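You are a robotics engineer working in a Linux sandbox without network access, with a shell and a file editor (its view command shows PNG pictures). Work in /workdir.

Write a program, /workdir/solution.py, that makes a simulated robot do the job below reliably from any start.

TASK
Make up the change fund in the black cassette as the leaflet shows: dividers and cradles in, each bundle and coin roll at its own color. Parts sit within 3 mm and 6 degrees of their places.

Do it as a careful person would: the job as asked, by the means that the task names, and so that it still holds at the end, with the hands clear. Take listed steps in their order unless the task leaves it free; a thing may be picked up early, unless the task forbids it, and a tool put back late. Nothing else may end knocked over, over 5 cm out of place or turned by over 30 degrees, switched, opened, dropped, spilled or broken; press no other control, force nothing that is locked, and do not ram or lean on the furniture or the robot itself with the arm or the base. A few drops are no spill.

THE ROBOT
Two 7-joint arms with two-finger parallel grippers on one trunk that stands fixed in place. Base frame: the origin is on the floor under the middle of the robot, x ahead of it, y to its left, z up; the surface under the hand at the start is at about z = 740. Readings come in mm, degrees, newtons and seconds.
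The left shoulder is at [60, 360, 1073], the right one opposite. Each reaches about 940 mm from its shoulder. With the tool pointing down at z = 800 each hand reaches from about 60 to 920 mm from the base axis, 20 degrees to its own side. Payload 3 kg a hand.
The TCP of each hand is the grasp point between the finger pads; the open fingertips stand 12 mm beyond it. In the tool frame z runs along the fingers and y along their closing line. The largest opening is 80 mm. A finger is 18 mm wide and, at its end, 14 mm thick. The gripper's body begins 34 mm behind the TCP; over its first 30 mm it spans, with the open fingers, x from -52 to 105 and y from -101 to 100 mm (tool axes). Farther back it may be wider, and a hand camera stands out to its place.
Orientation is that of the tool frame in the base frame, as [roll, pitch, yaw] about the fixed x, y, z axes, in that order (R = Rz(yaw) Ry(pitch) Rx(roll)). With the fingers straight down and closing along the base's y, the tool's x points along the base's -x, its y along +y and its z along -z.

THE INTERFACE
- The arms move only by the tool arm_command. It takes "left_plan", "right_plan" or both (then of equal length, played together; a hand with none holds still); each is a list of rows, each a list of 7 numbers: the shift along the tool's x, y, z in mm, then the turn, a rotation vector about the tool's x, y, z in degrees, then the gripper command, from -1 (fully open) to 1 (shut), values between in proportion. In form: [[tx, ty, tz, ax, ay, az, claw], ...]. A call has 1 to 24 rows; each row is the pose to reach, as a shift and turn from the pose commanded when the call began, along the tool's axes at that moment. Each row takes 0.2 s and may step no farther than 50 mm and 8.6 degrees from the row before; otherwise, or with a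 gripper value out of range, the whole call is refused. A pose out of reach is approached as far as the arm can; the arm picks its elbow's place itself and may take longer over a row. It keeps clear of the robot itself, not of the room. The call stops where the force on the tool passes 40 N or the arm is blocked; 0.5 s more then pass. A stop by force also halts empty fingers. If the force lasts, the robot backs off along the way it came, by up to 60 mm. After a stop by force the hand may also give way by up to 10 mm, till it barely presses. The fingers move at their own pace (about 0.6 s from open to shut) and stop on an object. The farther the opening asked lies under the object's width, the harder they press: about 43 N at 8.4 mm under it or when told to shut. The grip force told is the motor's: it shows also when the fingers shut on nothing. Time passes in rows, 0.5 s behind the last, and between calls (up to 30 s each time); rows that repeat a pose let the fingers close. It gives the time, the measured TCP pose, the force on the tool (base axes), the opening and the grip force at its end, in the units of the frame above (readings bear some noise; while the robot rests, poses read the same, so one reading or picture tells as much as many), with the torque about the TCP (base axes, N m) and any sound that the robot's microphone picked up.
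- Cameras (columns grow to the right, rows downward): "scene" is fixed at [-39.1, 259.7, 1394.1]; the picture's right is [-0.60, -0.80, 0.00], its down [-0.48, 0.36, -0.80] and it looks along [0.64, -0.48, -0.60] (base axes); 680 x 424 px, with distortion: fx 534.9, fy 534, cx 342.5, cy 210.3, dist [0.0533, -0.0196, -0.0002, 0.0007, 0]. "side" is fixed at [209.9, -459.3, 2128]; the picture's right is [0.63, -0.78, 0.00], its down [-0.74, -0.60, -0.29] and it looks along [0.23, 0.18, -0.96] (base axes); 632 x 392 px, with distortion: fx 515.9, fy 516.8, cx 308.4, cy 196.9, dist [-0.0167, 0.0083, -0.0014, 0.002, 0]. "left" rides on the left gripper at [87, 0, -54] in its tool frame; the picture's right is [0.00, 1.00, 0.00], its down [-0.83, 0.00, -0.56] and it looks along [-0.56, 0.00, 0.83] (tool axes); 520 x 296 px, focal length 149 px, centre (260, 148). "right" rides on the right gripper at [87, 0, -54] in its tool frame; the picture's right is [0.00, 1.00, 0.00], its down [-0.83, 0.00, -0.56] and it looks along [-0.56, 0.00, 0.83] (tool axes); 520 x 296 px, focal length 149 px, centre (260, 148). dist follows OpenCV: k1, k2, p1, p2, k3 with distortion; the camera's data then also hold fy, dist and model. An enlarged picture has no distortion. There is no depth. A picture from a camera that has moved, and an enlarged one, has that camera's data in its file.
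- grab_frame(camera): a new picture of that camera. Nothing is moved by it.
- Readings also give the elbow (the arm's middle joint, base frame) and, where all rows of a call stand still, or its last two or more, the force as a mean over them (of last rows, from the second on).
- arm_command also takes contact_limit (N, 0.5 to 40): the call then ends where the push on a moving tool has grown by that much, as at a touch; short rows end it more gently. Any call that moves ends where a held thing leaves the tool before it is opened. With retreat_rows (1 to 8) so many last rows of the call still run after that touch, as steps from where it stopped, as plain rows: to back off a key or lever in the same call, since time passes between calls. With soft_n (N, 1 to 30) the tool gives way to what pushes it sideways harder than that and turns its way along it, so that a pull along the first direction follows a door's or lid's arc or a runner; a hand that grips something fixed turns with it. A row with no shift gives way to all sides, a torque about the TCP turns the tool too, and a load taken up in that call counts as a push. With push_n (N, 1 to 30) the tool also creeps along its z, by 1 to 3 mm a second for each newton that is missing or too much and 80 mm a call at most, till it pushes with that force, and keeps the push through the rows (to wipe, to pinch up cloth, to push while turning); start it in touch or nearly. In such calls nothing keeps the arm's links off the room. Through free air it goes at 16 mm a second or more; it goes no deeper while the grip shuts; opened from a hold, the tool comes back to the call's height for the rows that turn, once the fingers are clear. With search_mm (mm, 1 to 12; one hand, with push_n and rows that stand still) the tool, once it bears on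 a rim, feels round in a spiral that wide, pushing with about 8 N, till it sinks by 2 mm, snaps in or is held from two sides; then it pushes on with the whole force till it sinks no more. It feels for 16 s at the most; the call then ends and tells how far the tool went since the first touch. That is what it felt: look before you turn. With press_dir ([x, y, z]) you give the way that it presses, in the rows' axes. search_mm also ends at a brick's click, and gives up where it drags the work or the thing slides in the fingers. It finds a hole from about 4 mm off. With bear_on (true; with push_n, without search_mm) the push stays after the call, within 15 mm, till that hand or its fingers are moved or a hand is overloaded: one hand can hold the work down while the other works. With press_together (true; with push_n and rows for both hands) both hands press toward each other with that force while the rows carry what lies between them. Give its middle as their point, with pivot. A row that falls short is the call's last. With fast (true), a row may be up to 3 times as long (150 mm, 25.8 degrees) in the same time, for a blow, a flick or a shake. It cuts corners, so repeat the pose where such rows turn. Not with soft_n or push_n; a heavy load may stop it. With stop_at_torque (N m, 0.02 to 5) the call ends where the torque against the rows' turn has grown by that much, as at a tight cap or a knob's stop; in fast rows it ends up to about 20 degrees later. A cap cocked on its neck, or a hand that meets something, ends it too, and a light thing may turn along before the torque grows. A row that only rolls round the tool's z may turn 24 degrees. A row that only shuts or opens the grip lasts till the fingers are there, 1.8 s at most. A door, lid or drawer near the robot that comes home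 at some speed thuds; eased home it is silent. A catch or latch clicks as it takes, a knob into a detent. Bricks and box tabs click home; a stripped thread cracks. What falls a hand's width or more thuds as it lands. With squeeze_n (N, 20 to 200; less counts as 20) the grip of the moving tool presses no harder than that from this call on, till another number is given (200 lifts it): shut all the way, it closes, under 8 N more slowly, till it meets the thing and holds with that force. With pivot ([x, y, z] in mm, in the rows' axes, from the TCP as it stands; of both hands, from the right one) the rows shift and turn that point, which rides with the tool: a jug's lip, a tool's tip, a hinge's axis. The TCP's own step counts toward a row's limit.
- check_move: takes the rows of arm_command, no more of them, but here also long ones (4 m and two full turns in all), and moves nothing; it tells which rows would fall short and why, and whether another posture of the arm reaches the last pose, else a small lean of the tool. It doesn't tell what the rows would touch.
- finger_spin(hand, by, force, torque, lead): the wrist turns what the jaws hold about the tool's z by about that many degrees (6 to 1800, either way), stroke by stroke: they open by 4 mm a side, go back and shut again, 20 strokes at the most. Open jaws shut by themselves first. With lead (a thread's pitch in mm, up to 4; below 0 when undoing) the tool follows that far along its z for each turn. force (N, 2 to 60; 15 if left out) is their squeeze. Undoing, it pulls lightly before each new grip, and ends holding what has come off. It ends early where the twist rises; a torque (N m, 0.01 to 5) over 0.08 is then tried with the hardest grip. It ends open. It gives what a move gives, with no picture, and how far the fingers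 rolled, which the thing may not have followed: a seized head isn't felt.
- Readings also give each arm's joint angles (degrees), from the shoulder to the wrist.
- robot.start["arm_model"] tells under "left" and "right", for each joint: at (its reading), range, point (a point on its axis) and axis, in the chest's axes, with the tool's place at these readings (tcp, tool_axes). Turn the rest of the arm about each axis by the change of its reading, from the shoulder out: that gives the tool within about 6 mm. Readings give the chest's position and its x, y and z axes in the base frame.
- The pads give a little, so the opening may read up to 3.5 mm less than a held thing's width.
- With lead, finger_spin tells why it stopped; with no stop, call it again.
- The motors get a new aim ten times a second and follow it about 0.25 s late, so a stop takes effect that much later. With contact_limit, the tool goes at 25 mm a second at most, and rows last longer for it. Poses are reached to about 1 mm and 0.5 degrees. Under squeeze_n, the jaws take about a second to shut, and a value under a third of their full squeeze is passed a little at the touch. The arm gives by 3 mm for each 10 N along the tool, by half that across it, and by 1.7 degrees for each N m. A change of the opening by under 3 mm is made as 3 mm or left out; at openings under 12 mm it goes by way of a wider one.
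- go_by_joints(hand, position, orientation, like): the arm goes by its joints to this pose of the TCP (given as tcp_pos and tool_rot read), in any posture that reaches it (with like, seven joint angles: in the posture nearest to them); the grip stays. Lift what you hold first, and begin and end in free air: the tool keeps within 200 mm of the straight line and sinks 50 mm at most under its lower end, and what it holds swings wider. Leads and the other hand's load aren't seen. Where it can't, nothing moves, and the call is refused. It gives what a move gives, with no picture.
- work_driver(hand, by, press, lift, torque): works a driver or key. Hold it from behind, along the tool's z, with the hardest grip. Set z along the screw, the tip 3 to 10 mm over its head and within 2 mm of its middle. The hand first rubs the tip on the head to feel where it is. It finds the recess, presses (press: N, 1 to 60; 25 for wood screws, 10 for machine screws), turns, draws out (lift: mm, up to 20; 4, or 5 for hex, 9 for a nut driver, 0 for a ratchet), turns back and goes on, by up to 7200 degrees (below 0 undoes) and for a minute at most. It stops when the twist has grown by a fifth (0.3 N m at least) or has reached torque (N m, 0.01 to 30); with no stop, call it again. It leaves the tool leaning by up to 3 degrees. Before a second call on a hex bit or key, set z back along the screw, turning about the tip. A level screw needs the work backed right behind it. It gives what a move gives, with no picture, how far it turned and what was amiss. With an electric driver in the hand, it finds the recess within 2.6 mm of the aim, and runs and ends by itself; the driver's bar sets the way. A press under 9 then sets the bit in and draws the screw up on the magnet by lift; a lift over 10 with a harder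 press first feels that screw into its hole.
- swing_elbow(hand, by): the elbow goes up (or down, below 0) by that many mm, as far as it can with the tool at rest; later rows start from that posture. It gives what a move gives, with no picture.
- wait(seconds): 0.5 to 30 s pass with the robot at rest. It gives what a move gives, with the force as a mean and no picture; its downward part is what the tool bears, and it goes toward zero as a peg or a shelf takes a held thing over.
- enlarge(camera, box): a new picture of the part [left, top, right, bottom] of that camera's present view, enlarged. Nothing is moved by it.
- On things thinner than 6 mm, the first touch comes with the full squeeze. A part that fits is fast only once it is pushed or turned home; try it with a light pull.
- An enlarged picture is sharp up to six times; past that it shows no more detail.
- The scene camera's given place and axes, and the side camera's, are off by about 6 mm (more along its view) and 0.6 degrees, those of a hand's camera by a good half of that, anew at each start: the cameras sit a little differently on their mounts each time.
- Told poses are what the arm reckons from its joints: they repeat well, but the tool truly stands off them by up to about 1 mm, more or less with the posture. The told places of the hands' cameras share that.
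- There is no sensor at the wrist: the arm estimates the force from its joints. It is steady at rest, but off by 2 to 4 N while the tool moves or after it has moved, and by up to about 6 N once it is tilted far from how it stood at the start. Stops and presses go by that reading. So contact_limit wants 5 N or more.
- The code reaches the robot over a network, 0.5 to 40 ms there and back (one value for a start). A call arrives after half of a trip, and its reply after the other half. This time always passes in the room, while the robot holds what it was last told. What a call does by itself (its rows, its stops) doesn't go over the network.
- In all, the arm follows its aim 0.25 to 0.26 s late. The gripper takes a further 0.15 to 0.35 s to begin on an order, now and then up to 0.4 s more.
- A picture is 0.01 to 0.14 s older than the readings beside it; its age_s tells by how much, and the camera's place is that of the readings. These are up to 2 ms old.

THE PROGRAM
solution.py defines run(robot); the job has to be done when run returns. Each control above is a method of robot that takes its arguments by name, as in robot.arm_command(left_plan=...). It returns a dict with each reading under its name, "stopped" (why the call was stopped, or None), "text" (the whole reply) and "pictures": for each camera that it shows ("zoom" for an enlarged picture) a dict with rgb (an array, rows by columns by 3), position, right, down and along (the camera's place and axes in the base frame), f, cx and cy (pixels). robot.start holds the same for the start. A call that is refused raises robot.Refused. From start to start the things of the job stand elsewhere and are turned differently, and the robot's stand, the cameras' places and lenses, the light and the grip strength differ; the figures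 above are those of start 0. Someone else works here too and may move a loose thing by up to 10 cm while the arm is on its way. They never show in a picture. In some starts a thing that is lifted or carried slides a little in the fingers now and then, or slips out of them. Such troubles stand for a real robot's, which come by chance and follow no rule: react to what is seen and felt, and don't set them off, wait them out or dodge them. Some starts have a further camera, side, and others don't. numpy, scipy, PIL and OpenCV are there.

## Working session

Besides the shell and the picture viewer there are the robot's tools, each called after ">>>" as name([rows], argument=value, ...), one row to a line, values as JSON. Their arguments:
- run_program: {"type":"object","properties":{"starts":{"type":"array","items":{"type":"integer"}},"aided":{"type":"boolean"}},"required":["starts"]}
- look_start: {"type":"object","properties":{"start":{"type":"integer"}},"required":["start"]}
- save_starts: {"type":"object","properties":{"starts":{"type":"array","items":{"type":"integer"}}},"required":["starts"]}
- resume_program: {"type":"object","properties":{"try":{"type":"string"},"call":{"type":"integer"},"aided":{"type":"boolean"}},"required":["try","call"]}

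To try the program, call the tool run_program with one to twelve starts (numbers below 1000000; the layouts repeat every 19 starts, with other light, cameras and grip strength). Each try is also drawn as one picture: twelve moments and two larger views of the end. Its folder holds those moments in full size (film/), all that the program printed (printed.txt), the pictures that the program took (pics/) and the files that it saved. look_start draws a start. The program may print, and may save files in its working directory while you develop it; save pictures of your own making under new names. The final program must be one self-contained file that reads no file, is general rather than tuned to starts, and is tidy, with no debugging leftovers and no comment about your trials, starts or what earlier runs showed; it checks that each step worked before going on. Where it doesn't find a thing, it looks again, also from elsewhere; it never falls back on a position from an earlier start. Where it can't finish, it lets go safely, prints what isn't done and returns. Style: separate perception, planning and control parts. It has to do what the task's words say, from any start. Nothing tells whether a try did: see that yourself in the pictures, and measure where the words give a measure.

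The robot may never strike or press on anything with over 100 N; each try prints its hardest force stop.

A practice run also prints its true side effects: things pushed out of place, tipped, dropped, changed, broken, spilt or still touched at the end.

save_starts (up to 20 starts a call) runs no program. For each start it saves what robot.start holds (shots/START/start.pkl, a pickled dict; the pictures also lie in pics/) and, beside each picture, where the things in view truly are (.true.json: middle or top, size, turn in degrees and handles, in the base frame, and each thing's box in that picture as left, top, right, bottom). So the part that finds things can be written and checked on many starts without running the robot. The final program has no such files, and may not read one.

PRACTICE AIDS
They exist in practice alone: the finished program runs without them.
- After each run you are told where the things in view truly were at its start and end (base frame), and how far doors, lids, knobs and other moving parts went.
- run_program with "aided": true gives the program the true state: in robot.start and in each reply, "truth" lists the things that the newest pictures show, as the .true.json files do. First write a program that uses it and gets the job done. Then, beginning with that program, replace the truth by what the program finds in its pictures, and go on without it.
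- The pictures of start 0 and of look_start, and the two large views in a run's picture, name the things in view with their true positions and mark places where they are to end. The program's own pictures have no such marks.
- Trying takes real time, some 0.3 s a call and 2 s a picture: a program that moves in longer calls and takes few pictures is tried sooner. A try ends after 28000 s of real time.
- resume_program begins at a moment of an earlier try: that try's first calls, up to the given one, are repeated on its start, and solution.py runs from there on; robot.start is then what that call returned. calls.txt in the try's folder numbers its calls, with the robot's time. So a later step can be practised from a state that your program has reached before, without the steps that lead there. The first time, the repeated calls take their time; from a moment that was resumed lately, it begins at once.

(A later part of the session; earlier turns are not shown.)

```bash
cd /workdir; sed -n 400,720p src/3_perception.py
```

```text
        """The places around the middle that all views allow for the shape's material, and some show it at."""
        reach = np.arange(-radius, radius, 5.0)
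        cells = grid(middle[0] + reach, middle[1] + reach, np.arange(TABLE_Z + 5, TABLE_Z + 115, 5))
        shown, denied = 0, 0
        for view, _, _, _, pixels, seen in self.sights(np.eye(4)[None], cells):
            material = cv2.dilate(view.labels[self.shape.look].astype(np.uint8), np.ones((3, 3)))[pixels] > 0
            shown, denied = shown + (seen & material)[0], denied + (seen & ~material)[0]
        return cells[(shown >= min(2, len(self.views))) & (denied == 0)]

    def explore(self, middle, radius):
        """The best fit of the shape lying anyhow around the middle, bred from random poses; or None."""
        cells, chance = self.hull(middle, radius), np.random.default_rng(0)
        if not len(cells):
            return None
        frames = tumbled(cells[chance.integers(len(cells), size=60000)], chance)
        for reach in (14, 11, 8, 6, 4.5):
            leaders = self.most_promising(over_table(self.shape, frames), reach, 30)
            if not leaders:
                return None
            frames = np.concatenate([leaders, jolted(self.shape, np.repeat(leaders, 400, 0), 0.6 * reach, chance)])
        fit = self.best_fit(over_table(self.shape, frames), ANYHOW, 3.5, 8)
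        return fit and better(fit, *filter(self.has_room, self.fits(turned_over(fit.frame), ANYHOW)))


def tumbled(places, chance):
    """Random poses at these places, most of them flat on one side as things come to rest."""
    count = len(places)
    roll = 90 * chance.integers(4, size=count) + chance.uniform(-45, 45, count) * (chance.random(count) < 0.5)
    pitch = chance.normal(0, 1, count) * chance.choice((0, 8, 35), count, p=(0.5, 0.35, 0.15))
    frames = np.tile(np.eye(4), (count, 1, 1))
    angles = np.column_stack([roll, pitch, chance.uniform(0, 360, count)])
    frames[:, :3, :3] = Rotation.from_euler("xyz", angles, degrees=True).as_matrix()
    frames[:, :3, 3] = places + chance.normal(0, 2, (count, 3))
    return frames


def jolted(shape, frames, size, chance):
    """The poses, each changed at random by about this many mm in some of the ways that it can move."""
    count = len(frames)
    spreads = np.append(np.ones(3), np.degrees(2 / shape.size[[2, 0, 0]])) * (1.5, 1, 1, 1, 1, 1) * size
    steps = chance.normal(0, spreads, (count, 6)) * (chance.random((count, 6)) < 0.5)
    steps[:, 3] += 90 * chance.choice(4, count, p=(0.85, 0.05, 0.05, 0.05))
    changes = np.tile(np.eye(4), (count, 1, 1))
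    changes[:, :3, :3], changes[:, :3, 3] = Rotation.from_rotvec(steps[:, 3:], degrees=True).as_matrix(), steps[:, :3]
    return frames @ changes


def over_table(shape, frames):
    """Those of the poses in which the shape does not sink into the table."""
    spans = np.abs(frames[:, 2, :3]) * shape.size / 2
    drop = spans[:, 0] + (np.hypot(spans[:, 1], spans[:, 2]) if shape.kind == "roll" else spans[:, 1] + spans[:, 2])
    return frames[frames[:, 2, 3] - drop > TABLE_Z - 4]


def turned_over(frame):
    """Poses that are easily taken for this one: with top and bottom changed, their middles a little apart."""
    return [frame @ pose(Z * z, X * 180) for z in (-2, 0, 2)]


def righted(shape, frame):
    """The same pose, told with the top upward as far as the shape is the same all round."""
    if shape.kind == "roll":
        up = frame[2, :3]
        return frame @ pose(turn=X * np.degrees(np.arctan2(-up[1], up[2])))
    return frame @ pose(turn=X * 180) if shape.kind == "bundle" and frame[2, 2] < -0.2 else frame


def level(frame):
    """The pose set flat on the table."""
    return at_height(pose(frame[:3, 3], Z * heading(frame[:3, 0])), TABLE_Z)


def calibrate(views, shape, seen_at):
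    """Finds how the camera sits on its hand from where each view shows one thing; gives the thing's pose."""
    camera, frame = views[0].camera, level(seen_at[0])
    guess, found = frame, [match_edges(view, shape, own, 1.0, ()) for view, own in zip(views, seen_at)]
    spread = np.concatenate([(30, 30, 1, 0.2, 0.2, 10), (5, 5, 6, 0.45, 0.45, 0.45), np.full(3 * len(views), 0.2)])
    slips = np.zeros((len(views), 3))  # where the arm stands off its readings, view by view
    for reach in (20, 4, 1.5, 1.0, 0.7, 0.5):
        if reach < 2:
            found = [match_edges(view, shape, shifted(frame, slip), reach, ()) for view, slip in zip(views, slips)]
        for _ in range(3):
            state = np.concatenate([departure(frame, guess), offset(np.eye(4), camera.mount_error), slips.ravel()])
            normal, pull = np.diag(1 / spread ** 2), state / spread ** 2
            for i, matches in enumerate(found):
                misses, by_thing, by_camera, scale = edge_residuals(matches, shifted(frame, slips[i]))
                slopes = np.hstack([by_thing, by_camera, np.kron(np.eye(len(views))[i], by_thing[:, :3])])
                weights = 3 * robust_weights(misses, scale, reach)
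                normal += slopes.T @ (slopes * weights[:, None])
                pull += slopes.T @ (misses * weights)
            step = -np.linalg.solve(normal, pull)
            frame = nudged(frame, step[:6])
            camera.mount_error = camera.mount_error @ pose(step[6:9], step[9:12])
            slips += step[12:].reshape(-1, 3)
    return frame


# ---- Finding things ------------------------------------------------------------------

def spread_over(view, label, z, spacing, inside):
    """Places on a grid in the plane at z where the picture shows this material."""
    mask = view.labels[label] & view.open_area
    rows, columns = np.nonzero(mask & view.table_area if label == "grey" else mask)
    points = view.on_plane(np.column_stack([columns, rows]), z)[:, :2]
    return np.unique(np.rint(points[inside(points)] / spacing), axis=0) * spacing


def on_table(points):
    return (points[:, 0] > 230) & (points[:, 0] < 1050) & (np.abs(points[:, 1]) < 950)


def within(middle, radius):
    return lambda points: np.linalg.norm(points - middle[:2], axis=1) < radius


def laid_out(places, z, headings, rest=np.eye(4)):
    """Every pose with its origin at one of the places, turned to one of the headings."""
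    turns = np.array([pose(turn=Z * angle) @ rest for angle in headings])
    frames = np.repeat(turns[None], len(places), 0)
    frames[:, :, :2, 3] = np.asarray(places).reshape(-1, 1, 2)
    frames[:, :, 2, 3] = z
    return frames.reshape(-1, 4, 4)


def read_colors(views, frame, places):
    """The color that the pictures show at each of these places of the cassette, or None."""
    colors = []
    for place in places:
        points = transform(frame, place + grid((-4, 0, 4), (-5, 0, 5), (0,)))
        votes = np.zeros(len(COLORS))
        for view in views:
            rows, columns, seen = view.lookup(view.project(points))
            votes += [(view.labels[color][rows, columns] & seen).sum() for color in COLORS]
        colors.append(COLORS[votes.argmax()] if votes.max() >= len(points) / 2 else None)
    return colors


def squared(grip):
    """The hand's pose in a part as shut fingers make it: the pads flat on two faces, the part midway between them."""
    axis = np.abs(grip[:3, 1]).argmax()
    normal = np.eye(3)[axis] * np.sign(grip[axis, 1])
    result = aligning(grip[:3, 1], normal) @ grip
    result[:3, 3] = grip[:3, 3] * (1 - np.abs(normal))
    return result


class Scene:
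    """What is known of the things on the table, kept up to date from the pictures."""

    def __init__(self):
        self.cassette, self.leaflet = Thing(cassette_shape()), Thing(leaflet_shape())
        self.rack = Thing(rack_shape(RACK_SLOTS))
        self.parts = []

    def things(self, without=None):
        everything = (self.cassette, self.leaflet, self.rack, *self.parts)
        return [thing for thing in everything if thing.frame is not None and thing is not without]

    def loose_parts(self):
        return [part for part in self.parts if part.frame is not None and not part.seated]

    def matcher(self, views, thing):
        return Matcher(views, thing.shape, self.things(without=thing))

    def place_of(self, part, turn=0):
        return self.cassette.frame @ part.place @ pose(turn=Z * turn)

    def misplacement(self, part, frame):
        """How far the part lies from its place in this pose, in mm and in degrees."""
        place = self.place_of(part)
        axes = [0] if part.shape.kind == "roll" else [0, 1, 2]
        cosines = (frame[:3, axes] * place[:3, axes]).sum(0)
        cosines[:2] = np.abs(cosines[:2])
        return np.linalg.norm((frame - place)[:3, 3]), np.degrees(np.arccos(np.clip(cosines.min(), -1, 1)))

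    def is_in_place(self, part, frame):
        distance, angle = self.misplacement(part, frame)
        return distance < 2.7 and angle < 5

    # ---- The fixed things ----

    def locate_cassette(self, view, inside):
        """The cassette's pose as this view shows it, or None."""
        matcher, prior = Matcher([view], self.cassette.shape), Prior((15, 15, 6, 0.7, 0.7, 10))
        places = spread_over(view, "dark", TABLE_Z + CASSETTE_TRAY, 8, inside)
        fit = matcher.best_fit(laid_out(places, TABLE_Z, np.arange(0, 360, 5)), prior, 10, 4)
        if fit is not None:  # a camera that sits nearer or farther than it is told shows it larger or smaller
            sight = unit(fit.frame[:3, 3] - view.eye)
            guesses = (shifted(level(fit.frame), sight * depth) for depth in range(-12, 13, 4))
            fit = better(fit, *(matcher.fit(guess, prior, (7, *WIDE)) for guess in guesses))
        log("  locate cassette", show(fit))  #dbg
        return fit.frame if is_found(fit) else None

    def track_cassette(self, views):
        """Finds the cassette anew at its last pose; tells whether it is there."""
        record("cassette", views, self)  #dbg
        fits = self.matcher(views, self.cassette).fits([level(self.cassette.frame)], Prior((10, 10, 1.5, 0.2, 0.2, 5)))
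        fit = max(fits, key=lambda fit: fit.support)
        log("  cassette", show(fit, self.cassette.frame))  #dbg
        if fit.support >= FOUND:
            self.move_cassette(fit.frame)
        return fit.support >= FOUND

    def move_cassette(self, frame):
        for part in self.parts:
            if part.seated:
                part.frame = frame @ inverse(self.cassette.frame) @ part.frame
        self.cassette.frame = frame

    def find_leaflet(self, views):
        places = self.cassette.position[:2] + grid(np.arange(120, 340, 8), np.arange(-300, 300, 10))
        frames = laid_out(places, TABLE_Z, np.arange(-30, 31, 3), pose(turn=Y * LEAFLET_TILT))
        fit = Matcher(views, self.leaflet.shape).best_fit(frames, Prior((20, 20, 2, 1, 2, 10)), 12, 4)
        log("leaflet", show(fit))  #dbg
        if is_found(fit):
            self.leaflet.frame = fit.frame

    def read_plan(self, views):
        """Lists the parts in the leaflet's order, each with the place that the cassette's colors give it."""
        frame = self.cassette.frame
        pockets = read_colors(views, frame, [np.array([x, y, POCKET_FLOOR]) for x, y in POCKETS])
        bays = read_colors(views, frame, [np.array([-91.5, y, CASSETTE_WALL]) for y in BAY_YS])
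        if set(pockets) != set(ROLL_SIZES) or None in bays or len(set(bays)) < len(bays):
            return False
        seats = [(divider_shape(), (0, y), BILL_FLOOR) for y in SLOT_YS]
        seats += [(cradle_shape(color), xy, POCKET_FLOOR) for color, xy in zip(pockets, POCKETS)]
        seats += [(roll_shape(color), xy, POCKET_FLOOR + CRADLE_FLOOR) for color, xy in zip(pockets, POCKETS)]
        seats += [(bundle_shape(color), (0, y), BILL_FLOOR) for color, y in zip(bays, BAY_YS)]
        self.parts = [Thing(shape, place=pose((*xy, floor + shape.size[2] / 2))) for shape, xy, floor in seats]
        return True

    def infer_rack(self):
        """Puts the rack under the row of dividers and bundles, as long as the parts not yet seen may make it."""
        row = [part for part in self.loose_parts() if part.shape.kind in ("divider", "bundle")]
        if row:
            yaw = np.median([wrapped(2 * heading(part.frame[:3, 0])) / 2 for part in row])
            frame = at_height(pose(np.median([part.position for part in row], 0), Z * yaw), TABLE_Z)
            across = transform(inverse(frame), [part.position for part in row])[:, 1]
            spanned = min(round(np.ptp(across) / RACK_PITCH) + 1, RACK_SLOTS)
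            self.rack = Thing(rack_shape(2 * RACK_SLOTS - spanned), frame @ pose(Y * (across.min() + across.max()) / 2))

    def free_slots(self, part):
        """The poses that a divider or a bundle would have in the rack's slots that no other part fills."""
        if self.rack.frame is None or part.shape.kind not in ("divider", "bundle"):
            return []
        last = (self.rack.shape.size[1] - RACK_PITCH) / 2 - 1
        slots = [self.rack.frame @ pose((0, y, HOLDER_FLOOR + part.shape.size[2] / 2))
                 for y in np.arange(-last, last + 1, RACK_PITCH)]
        others = [other for other in self.loose_parts() if other is not part]
        return [slot for slot in slots if all(np.linalg.norm(other.position - slot[:3, 3]) > 25 for other in others)]

    # ---- The parts ----

    def search(self, part, view):
        """The best fit of a part that stands the right way up anywhere on the table; or None."""
        record("search", [view], self, part)  #dbg
        shape, matcher = part.shape, self.matcher([view], part)
        fits = [matcher.fit(slot, IN_SLOT, NARROW) for slot in self.free_slots(part)]
        for floor in {"cradle": (0,), "roll": (HOLDER_FLOOR, 0)}.get(shape.kind, (HOLDER_FLOOR,)):
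            top = TABLE_Z + floor + shape.size[2]
            places = spread_over(view, shape.look, top - (8 if shape.kind == "cradle" else 1), 3, on_table)
            middles = np.column_stack([places, np.full(len(places), top - 4)])
            free = ~hidden_by(matcher.things, middles, view.eye)
            frames = laid_out(places[free], top - shape.size[2] / 2, np.arange(-90, 90, 400 / shape.size[0]))
            fits.append(matcher.best_fit(frames, ON_SUPPORT, 5, 6))
        log("survey", part, show(better(*fits)))  #dbg
        return better(*fits)

    def track(self, part, views, prior=RESTING):
        """Finds the part anew at its last pose; tells whether it is there."""
        record("track", views, self, part)  #dbg
        matcher = self.matcher(views, part)
        fit = matcher.refit(part.frame, prior)
        log("  track", part, show(fit, part.frame))  #dbg
        if is_found(fit) and matcher.has_room(fit):
            part.frame = righted(part.shape, fit.frame)
            return True
        return False

    def review(self, views, middle, wanted):
        """Looks for the wanted part around the middle, and for any other there that is no longer as it was."""
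        record("review", views, self, wanted, middle)  #dbg
        near = [part for part in self.loose_parts()
                if np.linalg.norm((part.position - middle)[:2]) < 60 + part.shape.size[0] / 2]
        doubtful = {part: part.frame for part in near if not self.track(part, views, ANYHOW)}
        for part in doubtful:
            part.frame = None
        for part in dict.fromkeys([wanted, *doubtful]):
            if part.frame is None:
                matcher = self.matcher(views, part)
                fit = matcher.explore(middle, SEARCH_RADIUS)
                log("  explored", part, show(fit))  #dbg
                if part in doubtful:
                    fit = better(fit, matcher.refit(doubtful[part], ANYHOW))
                if is_found(fit):
                    part.frame = righted(part.shape, fit.frame)
                elif part is not wanted:
                    part.frame = doubtful[part]

    def track_in_hand(self, part, view, grip):
        """The hand's pose in the held part, which may have slid between the pads since it was grip; or None."""
        record("hand", [view], self, part, grip)  #dbg
        matcher, prior = Matcher([view], part.shape), Prior((6, 0.7, 4, 0.2, 6, 0.4), view.tool[:3, :3])
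        back = inverse(squared(grip))
        fit = matcher.refit(view.tool @ back, prior)
        log("  in hand", show(fit), offset(np.eye(4), inverse(view.tool) @ fit.frame @ squared(grip)))  #dbg
        if fit.quality < SURE:
            slides = grid(np.arange(-24, 25, 3), np.arange(-8, 19, 2), np.arange(-30, 31, 2.5))
            frames = np.array([view.tool @ pose((x, 0, z), Y * pitch) @ back for x, z, pitch in slides])
            fit = better(fit, matcher.best_fit(frames, prior, 3, 6))
            log("  slid", show(fit), offset(np.eye(4), inverse(view.tool) @ fit.frame @ squared(grip)))  #dbg
        if not is_found(fit):
            return None
        part.frame = fit.frame
        return inverse(fit.frame) @ view.tool
```

```bash
cd /workdir; cat src/4_planning.py
```

```text
# ======================================================================================
# Planning
# ======================================================================================

POINTING_DOWN = pose(turn=180 * Y)
MAX_OPENING = 80.0
TRAVEL_ROOM = 22.0
STRAY = 100.0      # how far a loose part may have been moved since it was seen
AMPLE = 4.0        # more room than this around the fingers is no better
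MAX_TILT = 36.0    # of a hand that takes something up
DETOUR = 8.0       # what speaks against setting a part down on its way, counted like mm of room that are lacking
HANDOVER_GAP, WITHDRAWAL = 20.0, 110.0
MEETING_POINT = np.array([480.0, 0.0, TABLE_Z + 190])


# ---- Reach ---------------------------------------------------------------------------

class Kinematics:
    """The chain of an arm's joints, as the robot tells it."""
    READY = np.array([0.0, 10.0, 0.0, 120.0, 0.0, 50.0, 0.0])
    PLACING = [0, 1, 3, 4, 5]  # the joints that place the tool's axis while the elbow stays up
    MARGIN, LEAST_BEND = 10.0, 48.0

    def __init__(self, model, chest):
        self.axes, self.points = np.array(model["axis"]) @ chest[:3, :3].T, transform(chest, model["point"])
        self.angles = np.array(model["at"])
        self.tool = chest @ pose_from_axes(model["tcp"], np.array(model["tool_axes"]).T)
        self.low, self.high = np.array(model["range"]).T + [[self.MARGIN], [-self.MARGIN]]
        self.low[3] = self.LEAST_BEND
        self.shoulder = self.points[0]
        self.wrist_sense = np.sign(self.axes[6] @ self.tool[:3, 2])

    def forward(self, joints):
        """The tool's pose at these angles, with each joint's axis and a point on it."""
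        motion, axes, points = np.eye(4), [], []
        for axis, point, angle in zip(self.axes, self.points, joints - self.angles):
            axes.append(motion[:3, :3] @ axis)
            points.append(transform(motion, point))
            motion = motion @ pose(point, axis * angle) @ pose(-point)
        return motion @ self.tool, np.array(axes), np.array(points)

    def posture(self, hand):
        """The angles that come nearest to the pose, and whether they reach it well within their ranges."""
        joints, marks = self.READY.copy(), np.array([0 * Z, -200 * Z])
        for _ in range(25):
            tool, axes, points = self.forward(joints)
            reached = transform(tool, marks)
            miss = (transform(hand, marks) - reached).ravel()
            if np.abs(miss).max() < 1:
                break
            slopes = np.radians(np.cross(axes[:, None], reached - points[:, None])).reshape(7, 6)[self.PLACING]
            step = np.linalg.solve(slopes @ slopes.T + 0.03 * np.eye(5), slopes @ miss)
            joints[self.PLACING] += step * min(1.0, 30 / np.abs(step).max())
            joints = np.clip(joints, self.low, self.high)
        middle = (self.low[6] + self.high[6]) / 2
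        joints[6] = middle + wrapped(self.wrist_sense * heading(tool[:3, :3].T @ hand[:3, 0]) - middle)
        return joints, np.abs(miss).max() < 1 and self.low[6] < joints[6] < self.high[6]

    def strain(self, *hands):
        """How far the wrist is twisted in these poses; inf if one of them is out of reach."""
        postures = (self.posture(hand) for hand in hands)
        return max(abs(joints[6]) + max(abs(joints[4]) - 80, 0) + 3 * max(25 - joints[5], 0) if reached else np.inf
                   for joints, reached in postures)

    def reaches(self, *hands):
        return self.strain(*hands) < np.inf


def hand_pose(position, yaw=0.0, lean=0.0):
    """The fingers down, the camera on the robot's side at yaw 0; a lean points the fingers ahead."""
    return pose(position, Z * yaw) @ pose(turn=-lean * Y) @ POINTING_DOWN


def backed_off(hand, distance):
    return hand @ pose(-Z * distance)


def tilt(hand):
    return angle_between(hand[:3, 2], -Z)


def camera_station(arm, eye, yaw=0.0, lean=0.0):
    """The pose of the hand that brings its camera to this place, or as near as the arm reaches."""
    hand = hand_pose((0, 0, 0), yaw, lean)
    hand = shifted(hand, np.asarray(eye) - transform(hand, arm.mount[:3, 3]))
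    inward = (arm.kinematics.shoulder + 450 * X - hand[:3, 3]) * (1, 1, 0)
    steps = [shifted(hand, inward * share) for share in np.linspace(0, 1, 30)]
    return next((step for step in steps if arm.kinematics.reaches(step)), steps[-1])


def sweep(arm, start, end, step, turn_step):
    """Poses on the straight line to end, easing in and out, spinning the way round that the wrist can."""
    swing = rotation_vector(aligning(start[:3, 2], end[:3, 2])[:3, :3])
    shift = end[:3, 3] - start[:3, 3]
    spin = offset(nudged(start, np.append(shift, swing)), end)[5]
    wrist = (arm.kinematics.posture(end)[0] - arm.kinematics.posture(start)[0])[6] * arm.kinematics.wrist_sense
    spin += 360 * round((wrist - spin) / 360)
    rows = np.ceil(1.3 * max(np.linalg.norm(shift) / step, (np.linalg.norm(swing) + abs(spin)) / turn_step, 0.1))
    shares = np.arange(1, rows + 1) / rows
    shares -= 0.3 * np.sin(2 * np.pi * shares) / (2 * np.pi)
    return [nudged(start, np.append(shift, swing) * share) @ pose(turn=Z * spin * share) for share in shares]


# ---- Travel --------------------------------------------------------------------------

class Airspace:
    """Where an arm, with what it holds, may travel."""

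    def __init__(self, scene, arm, opening=None):
        self.arm = arm
        self.things = scene.things(without=arm.load)
        self.loose = [part for part in scene.loose_parts() if part is not arm.load]
        self.bulk = hand_points(max(arm.opening, arm.asked_opening) if opening is None else opening)
        if arm.load is not None:
            self.bulk = np.vstack([self.bulk, transform(inverse(arm.grip), arm.load.shape.surface)])

    def is_free(self, hand):
        points = transform(hand, self.bulk)
        for part in self.loose:
            near = np.linalg.norm(points[:, :2] - part.position[:2], axis=1) < part.shape.size[0] / 2 + STRAY
            if (points[near, 2] < part.corners[:, 2].max() + TRAVEL_ROOM).any():
                return False
        return clearance(points, self.things) >= TRAVEL_ROOM

    def over(self, hand):
        """The lowest free pose at or over this one."""
        heights = (raised(hand, height) for height in range(0, 250, 5))
        return next((higher for higher in heights if self.is_free(higher)), raised(hand, 250))

    def route(self, goal):
        """Corners of the way to the goal: up, across as low as is free, and down."""
        ends = self.over(self.arm.aim), self.over(goal)
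        lowest = min(end[2, 3] for end in ends)
        for level in np.arange(lowest, max(lowest + 1, TABLE_Z + 380), 10):
            first, second = (at_height(end, max(level, end[2, 3])) for end in ends)
            if all(self.is_free(hand) for hand in sweep(self.arm, first, second, 25, 12)):
                break
        return [first, second, goal]


# ---- Grasps --------------------------------------------------------------------------

@dataclass
class Handling:
    """How a kind of part is taken and put in."""
    side: str          # the arm that is asked first
    depth: float       # how far the fingertips reach below its top, if it is that thick
    offsets: tuple     # where along it the fingers may take it, the best place first
    entry: float       # how deep it sinks into its seat
    play: float        # how far off it may be as it enters


HANDLING = {"divider": Handling("left", 13.0, (0, -20, 20, -45, 45, -64, 64), 34.0, 0.6),
            "bundle": Handling("left", 16.0, (0, -20, 20, -45, 45, -64, 64), 44.0, 1.0),
            "cradle": Handling("right", 14.0, (27, -27, 35, -35), 10.0, 0.8),
            "roll": Handling("right", 25.0, (0, -4, 4, -22, 22), 11.5, 0.7)}

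# The turns that bring each side of a part up; there are two ways to close the fingers on an end.
SIDES_UP = [pose(turn=X * angle) for angle in (0, 90, -90, 180)]
SIDES_UP += [pose(turn=Z * spin) @ pose(turn=Y * angle) for spin in (0, 90) for angle in (90, -90)]


@dataclass(eq=False)
class Grasp:
    grip: np.ndarray     # the hand's pose in the part once it holds it
    taking: np.ndarray   # the same before the fingers shut, which may right a leaning part
    width: float         # between the shut fingers
    span: float          # that the open fingers must clear
    depth: float
    cost: float


@cache
def grasps_of(shape):
    """All ways to take a part, each with what speaks against it."""
    handling, grasps = HANDLING[shape.kind], []
    for side in SIDES_UP[:1] if shape.kind == "roll" else SIDES_UP:
        length, width, height = np.abs(side[:3, :3]) @ shape.size
        offsets = [x for x in handling.offsets if abs(x) < length / 2 - 9] or [0]
        if side is not SIDES_UP[0]:
            offsets.reverse()  # an end first, which leaves the other hand room to take over
        skews = (0,) if shape.kind == "roll" else (0, 10, -10) if width > height else (0, 10, -10, 20, -20, 30, -30)
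        for x, lean, skew, spared in itertools.product(offsets, np.arange(-28, 29, 7), skews, (0, 4)):
            sine, cosine = abs(np.sin(np.radians(skew))), np.cos(np.radians(skew))
            span = width * cosine + 2 * height * sine
            depth = min(handling.depth, height - 2) - spared
            tips = height * cosine - width / 2 * sine - depth
            level = tips + FINGERTIP * np.cos(np.radians(lean)) + 9 * abs(np.sin(np.radians(lean)))
            cost = 0.15 * abs(lean) + 0.3 * offsets.index(x) + 0.2 * abs(skew) + 0.8 * spared
            for yaw in (0, 180) if span < MAX_OPENING - 5 else ():
                hand = pose(turn=Z * yaw) @ hand_pose((x, 0, level), 0, lean)
                grip, taking = (inverse(side) @ pose(-Z * height / 2, X * turn) @ hand for turn in (0, skew))
                grasps.append(Grasp(grip, taking, width, span, height - tips, cost))
    return grasps


def is_from_above(grip):
    """Whether the hand holds the part by its sides from its top, as it must to put it in."""
    return abs(grip[1, 1]) > 0.9 and grip[2, 2] < -0.7


def is_plain(grasp):
    return is_from_above(grasp.grip) and grasp.span == grasp.width and grasp.cost < 2.5


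def best_opening(hand, span, things):
    """The opening that leaves the fingers most room on both sides, and that room."""
    gaps = [gap for gap in (8, 6, 4.5, 3, 2, 1.5) if span + 2 * gap <= MAX_OPENING]
    rooms = [min(gap, clearance(transform(hand, finger_points(span + 2 * gap)), things) + 0.5) for gap in gaps]
    best = np.argmax(np.array(rooms) + 0.01 * np.array(gaps))
    return span + 2 * gaps[best], rooms[best]


def cheapest(options, costs):
    """The option that costs least, or None if all cost inf; costs(option) is drawn on only as far as needed."""
    queue = [(0.0, i, option, costs(option)) for i, option in enumerate(options)]
    while queue:
        total, i, option, items = heapq.heappop(queue)
        cost = next(items, None)
        if cost is None:
            return option
        if cost < np.inf:
            heapq.heappush(queue, (total + cost, i, option, items))
    return None


def tightness(room):
    return max(AMPLE - room, 0) if room >= 0 else np.inf


def body_room(hand, things):
    return clearance(transform(hand, HAND_BODY_POINTS), things) / 3


def plan_put(scene, arm, part, grip):
    """How awkward it is for the arm to put the part in with this grip, and which way round; inf and None if it can't."""
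    things, options = scene.things(without=part), [(np.inf, None)]
    for turn in (0, 180):
        hand = scene.place_of(part, turn) @ grip
        room = min(clearance(transform(hand, finger_points(part.shape.size[1])), things) + 0.5, body_room(hand, things))
        options.append((tightness(room) + 0.02 * arm.kinematics.strain(hand, raised(hand, 90)), turn))
    return min(options, key=lambda option: option[0])


@dataclass
class Pick:
    arm: object
    grasp: Grasp
    opening: float


def plan_pick(scene, arms, part, frame):
    """The best way for one of the arms to take the part from this pose and get it on; None if there is none."""
    things = scene.things(without=part)

    @cache
    def opening_for(grasp):
        return best_opening(frame @ grasp.taking, grasp.span, things)

    @cache
    def detour_for(arm):
        plain = filter(is_plain, grasps_of(part.shape))
        return DETOUR * all(plan_put(scene, arm, part, grasp.grip)[1] is None for grasp in plain)

    def costs(option):
        grasp, (arm, other) = option
        hand, direct = frame @ grasp.taking, is_from_above(grasp.grip)
        yield grasp.cost + 3 * (arm.side != HANDLING[part.shape.kind].side)
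        if not direct:
            camera_away = arm.sign * grasp.grip[:3, 0] @ np.cross(Z, grasp.grip[:3, 2]) > 0  # as the hands will meet
            yield 8 + 4 * camera_away + detour_for(other)
        yield tightness(opening_for(grasp)[1])
        yield 0.02 * arm.kinematics.strain(hand, raised(hand, 70))
        yield tightness(body_room(hand, things))
        if direct:
            yield min(plan_put(scene, arm, part, grasp.grip)[0], 2 * DETOUR)
        elif plan_handover(scene, arm, other, part, grasp.grip) is None:
            yield np.inf

    upright = [grasp for grasp in grasps_of(part.shape) if (frame @ grasp.taking)[2, 2] < -np.cos(np.radians(MAX_TILT))]
    best = cheapest(itertools.product(upright, (arms, arms[::-1])), costs)
    return best and Pick(best[1][0], best[0], opening_for(best[0])[0])


# ---- Turning a part by way of the other hand -----------------------------------------

@dataclass
class Handover:
    frame: np.ndarray   # of the part as the hands meet
    grasp: Grasp        # of the hand that takes over


def hands_apart(shape, giving, taking):
    """The distance between two hands that have these grips on a part, their fingers a little open."""
    first, second = (np.abs(grip[:3, 1]) @ shape.size + HANDOVER_GAP for grip in (giving, taking))
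    points = transform(inverse(giving) @ taking, hand_points(round(second))[::2])
    return box_distance(points, np.vstack([HAND_BODY, finger_boxes(first)])).min()


def meeting(giver, taker, giving, taking):
    """A pose of the part that both hands reach from their own sides, as upright as may be; or None."""
    facing = aligning(giving[:3, 2] - taking[:3, 2], Y * taker.sign)
    steepest = angle_between(giving[:3, 2], taking[:3, 2]) / 2 + 20

    def costs(frame):
        hands = {giver: frame @ giving, taker: frame @ taking}
        leaning = max(tilt(hand) for hand in hands.values())
        yield leaning if leaning < steepest else np.inf
        for arm, hand in hands.items():
            yield 0 if transform(hand, HAND_BODY_POINTS)[:, 2].min() > TABLE_Z + 100 else np.inf
            yield 0.1 * arm.kinematics.strain(hand, backed_off(hand, WITHDRAWAL))

    return cheapest((pose(MEETING_POINT, Z * swing) @ pose(turn=X * roll) @ pose(turn=Y * spin) @ facing
                     for swing, roll, spin in grid((0, 25, -25), (0, 15, -15), range(0, 360, 30))), costs)


def plan_handover(scene, giver, taker, part, grip):
    """Where the other hand can take the part over from above; None if it cannot."""
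    @cache
    def frame_for(grasp):
        return meeting(giver, taker, grip, grasp.grip)

    def costs(grasp):
        yield grasp.cost
        yield 0 if hands_apart(part.shape, grip, grasp.grip) > 10 else np.inf
        yield min(plan_put(scene, taker, part, grasp.grip)[0], DETOUR)
        yield np.inf if frame_for(grasp) is None else 0.01 * taker.kinematics.strain(frame_for(grasp) @ grasp.grip)

    best = cheapest(filter(is_plain, grasps_of(part.shape)), costs)
    return best and Handover(frame_for(best), best)


# ---- Setting down and pushing --------------------------------------------------------

def plan_set_down(scene, arm, part):
    """A pose of the hand that stands its load on a free spot of the table before the robot; or None."""
    things = scene.things(without=part)
    bulk = np.vstack([hand_points(MAX_OPENING), transform(inverse(arm.grip), part.shape.surface)])
    held = hand_pose((0, 0, 0)) @ inverse(arm.grip)
    up = max((sense * held[:3, axis] for axis in range(3) for sense in (1, -1)), key=lambda axis: axis[2])
    resting = aligning(up, Z) @ hand_pose((0, 0, 0))
    height = TABLE_Z - transform(resting @ inverse(arm.grip), part.shape.corners)[:, 2].min()
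    spots = grid(range(430, 700, 30), range(-480, 481, 30))
    spots = spots[np.argsort(np.linalg.norm(spots - (MEETING_POINT[0], 0.5 * scene.cassette.position[1]), axis=1))]
    for (x, y), yaw in itertools.product(spots, (0, -60 * arm.sign)):
        hand = pose((x, y, height), Z * yaw) @ resting
        if distance_to(transform(hand, bulk), things, 25) >= 25 and arm.kinematics.reaches(hand, raised(hand, 90)):
            return hand
    return None


@dataclass
class Push:
    arm: object
    start: np.ndarray
    end: np.ndarray


def plan_push(scene, arms, part):
    """A push with shut fingers that gets the part away from what hems it in; None if there is no room for one."""
    things, points, pushes = scene.things(without=part), transform(part.frame, part.shape.surface), []
    ahead = heading(part.frame[:3, 0])
    for angle, distance in grid((ahead, ahead + 180, ahead + 90, ahead - 90), (32, 50)):
        way = pose(turn=Z * angle)[:3, 0]
        beside = np.abs((points - part.position) @ np.cross(Z, way)) < 9
        rear = points[beside][(points[beside] @ way).argmin()]
        contact = part.position + way * ((rear - part.position) @ way)
        face = points[beside & (np.abs((points - rear) @ way) < 9)]
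        contact[2] = max(face[:, 2].min() + 2.5, face[:, 2].max() - 14) + FINGERTIP
        moved = shifted(part.frame, way * distance)
        jam = clearance(points, things) - clearance(points + way * distance, things)
        for arm, yaw in itertools.product(arms, (0, 180, 90, -90)):
            start = hand_pose(contact - way * (15 if yaw % 180 == 0 else 21), angle + yaw)
            end = shifted(start, way * (distance + 6))
            path = (transform(between(start, end, share), hand_points(0)) for share in np.linspace(0, 1, 6))
            if min(clearance(bulk, things) for bulk in path) > 0.5 and arm.kinematics.reaches(start, end):
                frees = plan_pick(scene, arms, part, moved) is not None
                pushes.append((10 * frees - max(jam, 0) - 0.02 * distance, Push(arm, start, end)))
                break
    return max(pushes, key=lambda entry: entry[0], default=(0, None))[1]
```

```bash
cd /workdir; cat src/5_control.py src/6_job.py
```

```text
# ======================================================================================
# Control
# ======================================================================================

MAX_ROWS = 24
PAD_GIVE = 4.5


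class Setback(Exception):
    """A step did not work; the part has to be tried afresh."""


class Missing(Setback):
    """The part cannot be had at all."""


class Arm:
    """One arm with its gripper and camera."""

    def __init__(self, robot, side):
        self.robot, self.side = robot, side
        self.camera = Camera()
        self.sign = 1 if side == "left" else -1
        chest = pose_from_axes(robot.start["chest position"], np.array(robot.start["chest axes"]).T)
        self.kinematics = Kinematics(robot.start["arm_model"][side], chest)
        self.load, self.grip, self.grip_width = None, None, 0.0
        self.read(robot.start)
        self.aim = self.tool
        self.asked_opening = self.opening
        self.lens = robot.start["pictures"][side]
        self.mount = inverse(self.tool) @ self.view_of(self.lens).told

    def read(self, reply):
        turn = Rotation.from_euler("xyz", reply[f"{self.side}_tool_rot"], degrees=True)
        self.tool = pose(reply[f"{self.side}_tcp_pos"], turn.as_rotvec(degrees=True))
        self.opening = reply[f"{self.side}_opening"]
        self.force = np.array(reply[f"{self.side}_wrist_force"])
        log.time = reply["t"]  #dbg

    def check_load(self):
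        if self.load is not None and self.opening < self.grip_width - 3:
            part, self.load = self.load, None
            part.frame = self.tool @ inverse(self.grip)
            log("DROP", part, part.position)  #dbg
            raise Setback("it slipped out of the fingers")

    # ---- Moving ----

    def follow(self, poses, **options):
        """Goes through the poses, one to a row; gives the reason if the arm was stopped."""
        claw = float(np.clip(1 - 2 * self.asked_opening / MAX_OPENING, -1, 1))
        for first in range(0, len(poses), MAX_ROWS):
            batch = poses[first:first + MAX_ROWS]
            rows = [[*map(float, offset(self.aim, target)), claw] for target in batch]
            reply = self.robot.arm_command(**{f"{self.side}_plan": rows}, **options)
            self.read(reply)
            miss = offset(batch[-1], self.tool)
            stopped = reply["stopped"] or (np.linalg.norm(miss[:3]) > 5 or np.linalg.norm(miss[3:]) > 3) and "fell short"
            self.aim = self.tool if stopped else between(batch[-1], self.tool, 0.0 if options else 0.2)
            if stopped: log("    stop:", stopped[:150], "miss", miss, "F", self.force, "op", self.opening)  #dbg
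            self.check_load()
            if stopped:
                return stopped
        return None

    def move(self, *corners, step=45.0, **options):
        """Goes straight from corner to corner, by at most step mm a row."""
        poses = [self.aim]
        for corner in corners:
            if np.abs(offset(poses[-1], corner)).max() > 0.02:
                poses += sweep(self, poses[-1], corner, step, 8.3)
        return self.follow(poses[1:], **options)

    def settle(self, target, lever, tolerance):
        """Corrects the pose till points a lever's length along the tool's x lie within the tolerance."""
        for _ in range(6):
            miss = departure(self.tool, target)
            ends = transform(self.tool, [X * lever, -X * lever]) - transform(target, [X * lever, -X * lever])
            log("    settle", miss, np.abs(ends[:, :2]).max().round(2))  #dbg
            if np.abs(ends[:, :2]).max() < tolerance and np.abs(miss[3:]).max() < 0.7:
                break
            self.follow([nudged(self.aim, -0.5 * miss)])
        self.aim = shifted(target, Z * miss[2])

    def advance(self, target, force, step):
        """Goes gently to the target or till it meets the force; tells how far short of it the hand has stopped."""
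        way = target[:3, 3] - self.aim[:3, 3]
        count = max(1, int(np.ceil(np.linalg.norm(way) / step)))
        self.follow([shifted(self.aim, way * (i + 1) / count) for i in range(count)], contact_limit=force)
        return (target - self.tool)[:3, 3] @ unit(way)

    def rest(self):
        self.read(self.robot.wait(seconds=0.5))
        self.check_load()

    # ---- Gripping ----

    def set_opening(self, opening):
        self.asked_opening = opening
        self.follow([self.aim])
        log("    opening", opening, self.opening, self.force)  #dbg

    def take(self, part, frame, width):
        """Shuts the fingers, which should hold the part in this pose; tells whether they have met it."""
        self.set_opening(0.0)
        if not width - PAD_GIVE < self.opening < width + 2:
            return False
        self.load, self.grip, self.grip_width = part, squared(inverse(frame) @ self.tool), self.opening
        return True

    def let_go(self, opening):
        self.load.frame, self.load = self.tool @ inverse(self.grip), None
        self.set_opening(opening)

    # ---- Looking ----

    def view_of(self, picture):
        log.pictures += 1  #dbg
        return View(picture, self.camera, self.tool, self.opening)

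    def look(self, points=None):
        """A picture, enlarged to these points if any are given."""
        self.rest()
        if points is None:
            return self.view_of(self.robot.grab_frame(camera=self.side)["pictures"][self.side])
        size = np.array(self.lens["rgb"].shape[1::-1], float)
        placed = transform(inverse(self.tool @ self.mount @ self.camera.mount_error), points)
        pixels = [self.lens["cx"], self.lens["cy"]] + self.lens["f"] * placed[:, :2] / np.maximum(placed[:, 2:], 1)
        low, high = np.clip(pixels.min(0) - 6, 0, size), np.clip(pixels.max(0) + 6, 0, size)
        half = size / 2 * np.clip(((high - low) / size).max(), 0.2, 1)
        middle = np.clip((low + high) / 2, half, size - half)
        window = [float(edge) for edge in (*(middle - half), *(middle + half))]
        return self.view_of(self.robot.enlarge(camera=self.side, box=window)["pictures"]["zoom"])

# ======================================================================================
# The job
# ======================================================================================

# Where the left hand's camera goes, with the hand's yaw and lean; the right hand's are mirrored.
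FIRST_STATIONS = (((480, 0, 1080), -20, -8), ((480, 260, 1080), 0, -8), ((450, 520, 1080), 10, -8))
# The same, counted from the cassette.
CALIBRATION_STATIONS = (((-140, 20, 250), 0, 8), ((-70, 140, 200), -55, 0),
                        ((-40, 20, 230), -15, -22), ((-120, -30, 190), 20, 0))
SURVEY_STATIONS = (((-110, 290, 330), 0, -10), ((-20, 240, 260), -15, -5), ((-200, 430, 300), 10, -12),
                   ((-250, 120, 280), -10, -15), ((60, 440, 280), 0, -5), ((-100, 20, 300), -20, -10))
ATTEMPTS = 10


class Job:
    def __init__(self, robot):
        self.scene = Scene()
        self.arms = {side: Arm(robot, side) for side in ("left", "right")}

    # ---- Getting about ----

    def rise(self, arm):
        if arm.move(Airspace(self.scene, arm).over(arm.aim), step=20):
            raise Setback(f"the {arm.side} arm was stopped as it rose")

    def travel(self, arm, goal, opening=None):
        self.rise(arm)
        arm.asked_opening = arm.asked_opening if opening is None else opening
        if arm.move(*Airspace(self.scene, arm).route(goal)):
            raise Setback(f"the {arm.side} arm was stopped on its way")

    def hover(self, arm, hand, opening=None):
        self.travel(arm, Airspace(self.scene, arm, opening).over(hand), opening)

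    def park(self, arm):
        rest = hand_pose((430, 540 * arm.sign, TABLE_Z + 260))
        if np.linalg.norm(offset(arm.tool, rest)) > 5:
            self.travel(arm, rest)

    def other(self, arm):
        return next(other for other in self.arms.values() if other is not arm)

    def call_up(self, side):
        """The arm of this side, with the other one out of its way."""
        self.park(self.other(self.arms[side]))
        return self.arms[side]

    def look(self, arm, eye, yaw, lean, points=None):
        self.hover(arm, camera_station(arm, eye, yaw, lean), MAX_OPENING)
        view = arm.look(points)
        if arm.camera.table_color is None:
            arm.camera.table_color = measure_table_color(view)
        return view

    def look_from(self, arm, station, origin=np.zeros(3), points=None):
        (x, y, z), yaw, lean = station
        return self.look(arm, origin + (x, y * arm.sign, z), yaw * arm.sign, lean, points)

    def look_around(self, middle):
        """Three views of a place from different sides."""
        arm = self.call_up("left" if middle[1] > -40 else "right")
        spot, ahead = np.append(middle[:2], TABLE_Z + 30), heading(middle - arm.kinematics.shoulder)
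        area = spot + grid((-110, 110), (-110, 110), (0,))
        eyes = {yaw: transform(pose(spot, Z * yaw), (-95, 0, 195)) for yaw in ahead + np.array([-65, 0, 65])}
        return [self.look(arm, eye, yaw, -8, area) for yaw, eye in eyes.items()]

    # ---- Getting to know the table ----

    def find_cassette(self):
        """Tells which arm has found it."""
        for station, side in itertools.product(FIRST_STATIONS, self.arms):
            frame = self.scene.locate_cassette(self.look_from(self.call_up(side), station), on_table)
            if frame is not None:
                self.scene.move_cassette(frame)
                return side
        raise Setback("the cassette was not found")

    def calibrate(self, arm):
        """Learns on the cassette how the arm's camera sits, and reads the cassette's colors."""
        scene, cassette, views, seen_at = self.scene, self.scene.cassette, [], []
        for station in 2 * CALIBRATION_STATIONS:
            view = self.look_from(arm, station, cassette.position, cassette.corners if views else None)
            frame = scene.locate_cassette(view, within(cassette.position, 40 if views else 140))
            if frame is not None:
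                views.append(view)
                seen_at.append(frame)
                scene.move_cassette(level(frame))
            if len(views) == len(CALIBRATION_STATIONS):
                break
        if len(views) < 2:
            raise Setback(f"the {arm.side} hand's camera did not make out the cassette")
        scene.move_cassette(calibrate(views, cassette.shape, seen_at))
        log("calibrated", departure(scene.cassette.frame, np.eye(4)), offset(np.eye(4), arm.camera.mount_error))  #dbg
        if not scene.parts:
            scene.read_plan(views)
        if scene.leaflet.frame is None:
            scene.find_leaflet(views[:1])

    def survey(self, arm, parts, enough):
        """Looks from one station after another till all these parts are found this well."""
        scene, quality = self.scene, dict.fromkeys(parts, 0.0)
        for station in SURVEY_STATIONS:
            unsure = [part for part in parts if quality[part] < enough]
            if not unsure:
                break
            view = self.look_from(arm, station, scene.cassette.position)
            for part in sorted(unsure, key=lambda part: -part.shape.size[2]):
                fit = scene.search(part, view)
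                if is_found(fit) and fit.quality > quality[part]:
                    part.frame, quality[part] = fit.frame, fit.quality
                    if part.lost_at is None:
                        scene.infer_rack()

    def get_to_know(self):
        first = self.find_cassette()
        for side in sorted(self.arms, key=lambda side: side != first):
            arm = self.call_up(side)
            self.calibrate(arm)
            self.survey(arm, [part for part in self.scene.parts if HANDLING[part.shape.kind].side == side], FOUND)
        if not self.scene.parts:
            raise Setback("the colors of the cassette could not be read")

    def locate(self, part):
        """Looks for a part where it was last, then over the whole table, then closely all around."""
        usual = self.arms[HANDLING[part.shape.kind].side]
        last = self.scene.cassette.position + 250 * usual.sign * Y if part.lost_at is None else part.lost_at
        self.scene.review(self.look_around(last), last, part)
        for arm in (usual, self.other(usual)):
            if part.frame is None:
                self.survey(self.call_up(arm.side), [part], SURE)
        spots = np.array([transform(pose(last, Z * angle), 220 * X) for angle in range(0, 360, 60)])
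        for spot in spots[on_table(spots)]:
            if part.frame is None:
                self.scene.review(self.look_around(spot), spot, part)
        if part.frame is None:
            raise Missing("it was not found")

    # ---- Taking up ----

    def close_in(self, arm, part, grasp):
        """Slides the open fingers over the part and shuts them."""
        target, opening = part.frame @ grasp.taking, arm.asked_opening
        standoff = backed_off(target, 1.15 * grasp.depth + 4)
        stopped = arm.move(standoff)
        if not stopped:
            arm.settle(standoff, 10, 0.9)
        if stopped or arm.advance(target, 8, 4) > 3.5 or not arm.take(part, target @ inverse(grasp.grip), grasp.width):
            arm.set_opening(opening)
            arm.move(backed_off(arm.aim, 50))
            raise Setback("the fingers missed it")

    def pick(self, part):
        """Takes the part after a last look from close by; gives the arm that holds it, or None if it is hemmed in."""
        for _ in range(4):
            pick = plan_pick(self.scene, list(self.arms.values()), part, part.frame)
            if pick is None:
                return None
            log(" pick", pick.arm.side, pick.grasp.grip[:3, 3], pick.grasp.grip[:3, 2], "cost", pick.grasp.cost, "opening", pick.opening)  #dbg
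            arm, expected = self.call_up(pick.arm.side), part.frame
            self.hover(arm, backed_off(expected @ pick.grasp.taking, pick.grasp.depth), pick.opening)
            if not self.scene.track(part, [arm.look()]):
                break
            if separation(part.shape, part.frame, expected) < 6:
                self.close_in(arm, part, pick.grasp)
                return arm
        raise Setback("it is not where it was seen")

    def push_free(self, part):
        push = plan_push(self.scene, list(self.arms.values()), part)
        if push is None:
            raise Missing("there is no room to take it")
        log(" push", push.start[:3, 3], push.end[:3, 3])  #dbg
        arm = self.call_up(push.arm.side)
        self.hover(arm, push.start, 0.0)
        if arm.advance(push.start, 8, 5) < 4:
            arm.advance(push.end, 15, 4)
            arm.move(between(arm.aim, push.start, 0.15))

    def look_at_load(self, arm):
        view = arm.look()
        grip = self.scene.track_in_hand(arm.load, view, arm.grip)
        arm.grip = arm.grip if grip is None else grip
        arm.load.frame = arm.tool @ inverse(arm.grip)
        return view

    def hand_over(self, giver):
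        """Passes a part that is held by the wrong faces to the other hand, which takes it from above."""
        part, taker = giver.load, self.other(giver)
        self.rise(giver)
        self.look_at_load(giver)
        plan = plan_handover(self.scene, giver, taker, part, giver.grip)
        if plan is None:
            raise Setback("the other hand cannot take it over")
        log(" handover", departure(plan.frame, np.eye(4)), plan.grasp.grip[:3, 3], plan.grasp.grip[:3, 2])  #dbg
        self.travel(giver, plan.frame @ giver.grip)
        self.look_at_load(giver)
        self.travel(taker, backed_off(part.frame @ plan.grasp.grip, WITHDRAWAL), plan.grasp.width + HANDOVER_GAP)
        giver.rest()
        self.close_in(taker, part, plan.grasp)
        giver.let_go(min(giver.grip_width + HANDOVER_GAP, MAX_OPENING))
        giver.move(backed_off(giver.aim, WITHDRAWAL))
        return self.call_up(taker.side)

    # ---- Putting down ----

    def put(self, arm):
        """Lowers the load into its place till it meets the bottom, and lets go."""
        scene, part = self.scene, arm.load
        handling, width = HANDLING[part.shape.kind], part.shape.size[1]
        for _ in range(5):
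            turn = plan_put(scene, arm, part, arm.grip)[1]
            if turn is None:
                raise Setback("it cannot be put in as it is held")
            self.hover(arm, scene.place_of(part, turn) @ arm.grip)
            scene.track_cassette([self.look_at_load(arm)])
            if plan_put(scene, arm, part, arm.grip)[1] != turn:
                continue
            target = scene.place_of(part, turn) @ arm.grip
            approach = raised(target, handling.entry + 3)
            if arm.move(at_height(target, arm.aim[2, 3]), approach):
                continue
            arm.settle(approach, part.shape.size[0] / 2, handling.play)
            short = arm.advance(raised(target, -3), 10, 2.5)
            log("  sunk", departure(arm.tool, target))  #dbg
            if short < 6.5:
                arm.let_go(min(best_opening(arm.tool, width, scene.things(without=part))[0], width + 6))
                return
        raise Setback("it did not go in")

    def set_down(self, arm):
        """Stands the load on a free spot of the table, else on what is under it, and lets go."""
        hand = plan_set_down(self.scene, arm, arm.load)
        log(" set down", hand if hand is None else hand[:3, 3])  #dbg
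        if hand is not None:
            self.hover(arm, hand)
            arm.move(raised(hand, 20))
        arm.advance(at_height(arm.aim, TABLE_Z), 8, 2.5)
        arm.let_go(min(arm.grip_width + 16, MAX_OPENING))

    def free_hands(self):
        for arm in self.arms.values():
            for _ in range(3):
                if arm.load is not None:
                    with contextlib.suppress(Setback):
                        self.set_down(self.call_up(arm.side))

    # ---- One part after another ----

    def inspect(self, arm, part):
        self.rise(arm)
        views = [arm.look()]
        self.scene.track_cassette(views)
        if not (self.scene.track(part, views) and self.scene.is_in_place(part, part.frame)):
            raise Setback("it does not seem to sit right")
        log(" result", part, self.scene.misplacement(part, part.frame))  #dbg

    def attempt(self, part):
        """One try at a part; tells whether it now sits in its place."""
        looked_for = part.frame is None
        if looked_for:
            self.locate(part)
        if self.scene.is_in_place(part, part.frame):
            return True
        arm = self.pick(part)
        if arm is None:
            if looked_for:
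                self.push_free(part)
            return False
        if not is_from_above(arm.grip):
            arm = self.hand_over(arm)
        self.put(arm)
        self.inspect(arm, part)
        return True

    def install(self, part):
        log("==", part)  #dbg
        for _ in range(ATTEMPTS):
            try:
                part.seated = self.attempt(part)
            except Setback as setback:
                log("SETBACK", setback)  #dbg
                print(f"The {part}: {setback}.")
                self.free_hands()
                if isinstance(setback, Missing):
                    return
            if part.seated:
                return
            if part.frame is not None:
                part.lose()

    def run(self):
        self.get_to_know()
        for part in self.scene.parts:
            self.install(part)
        views = self.look_around(self.scene.cassette.position)
        self.scene.track_cassette(views)
        for part in self.scene.parts:
            if part.seated:
                self.scene.track(part, views, ANYHOW)
                log("FINAL", part, self.scene.misplacement(part, part.frame))  #dbg
            else:
                print(f"Not done: the {part}.")
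        for arm in self.arms.values():
            self.park(arm)


def run(robot):
    try:
        Job(robot).run()
    except Setback as setback:
        print(setback)
```

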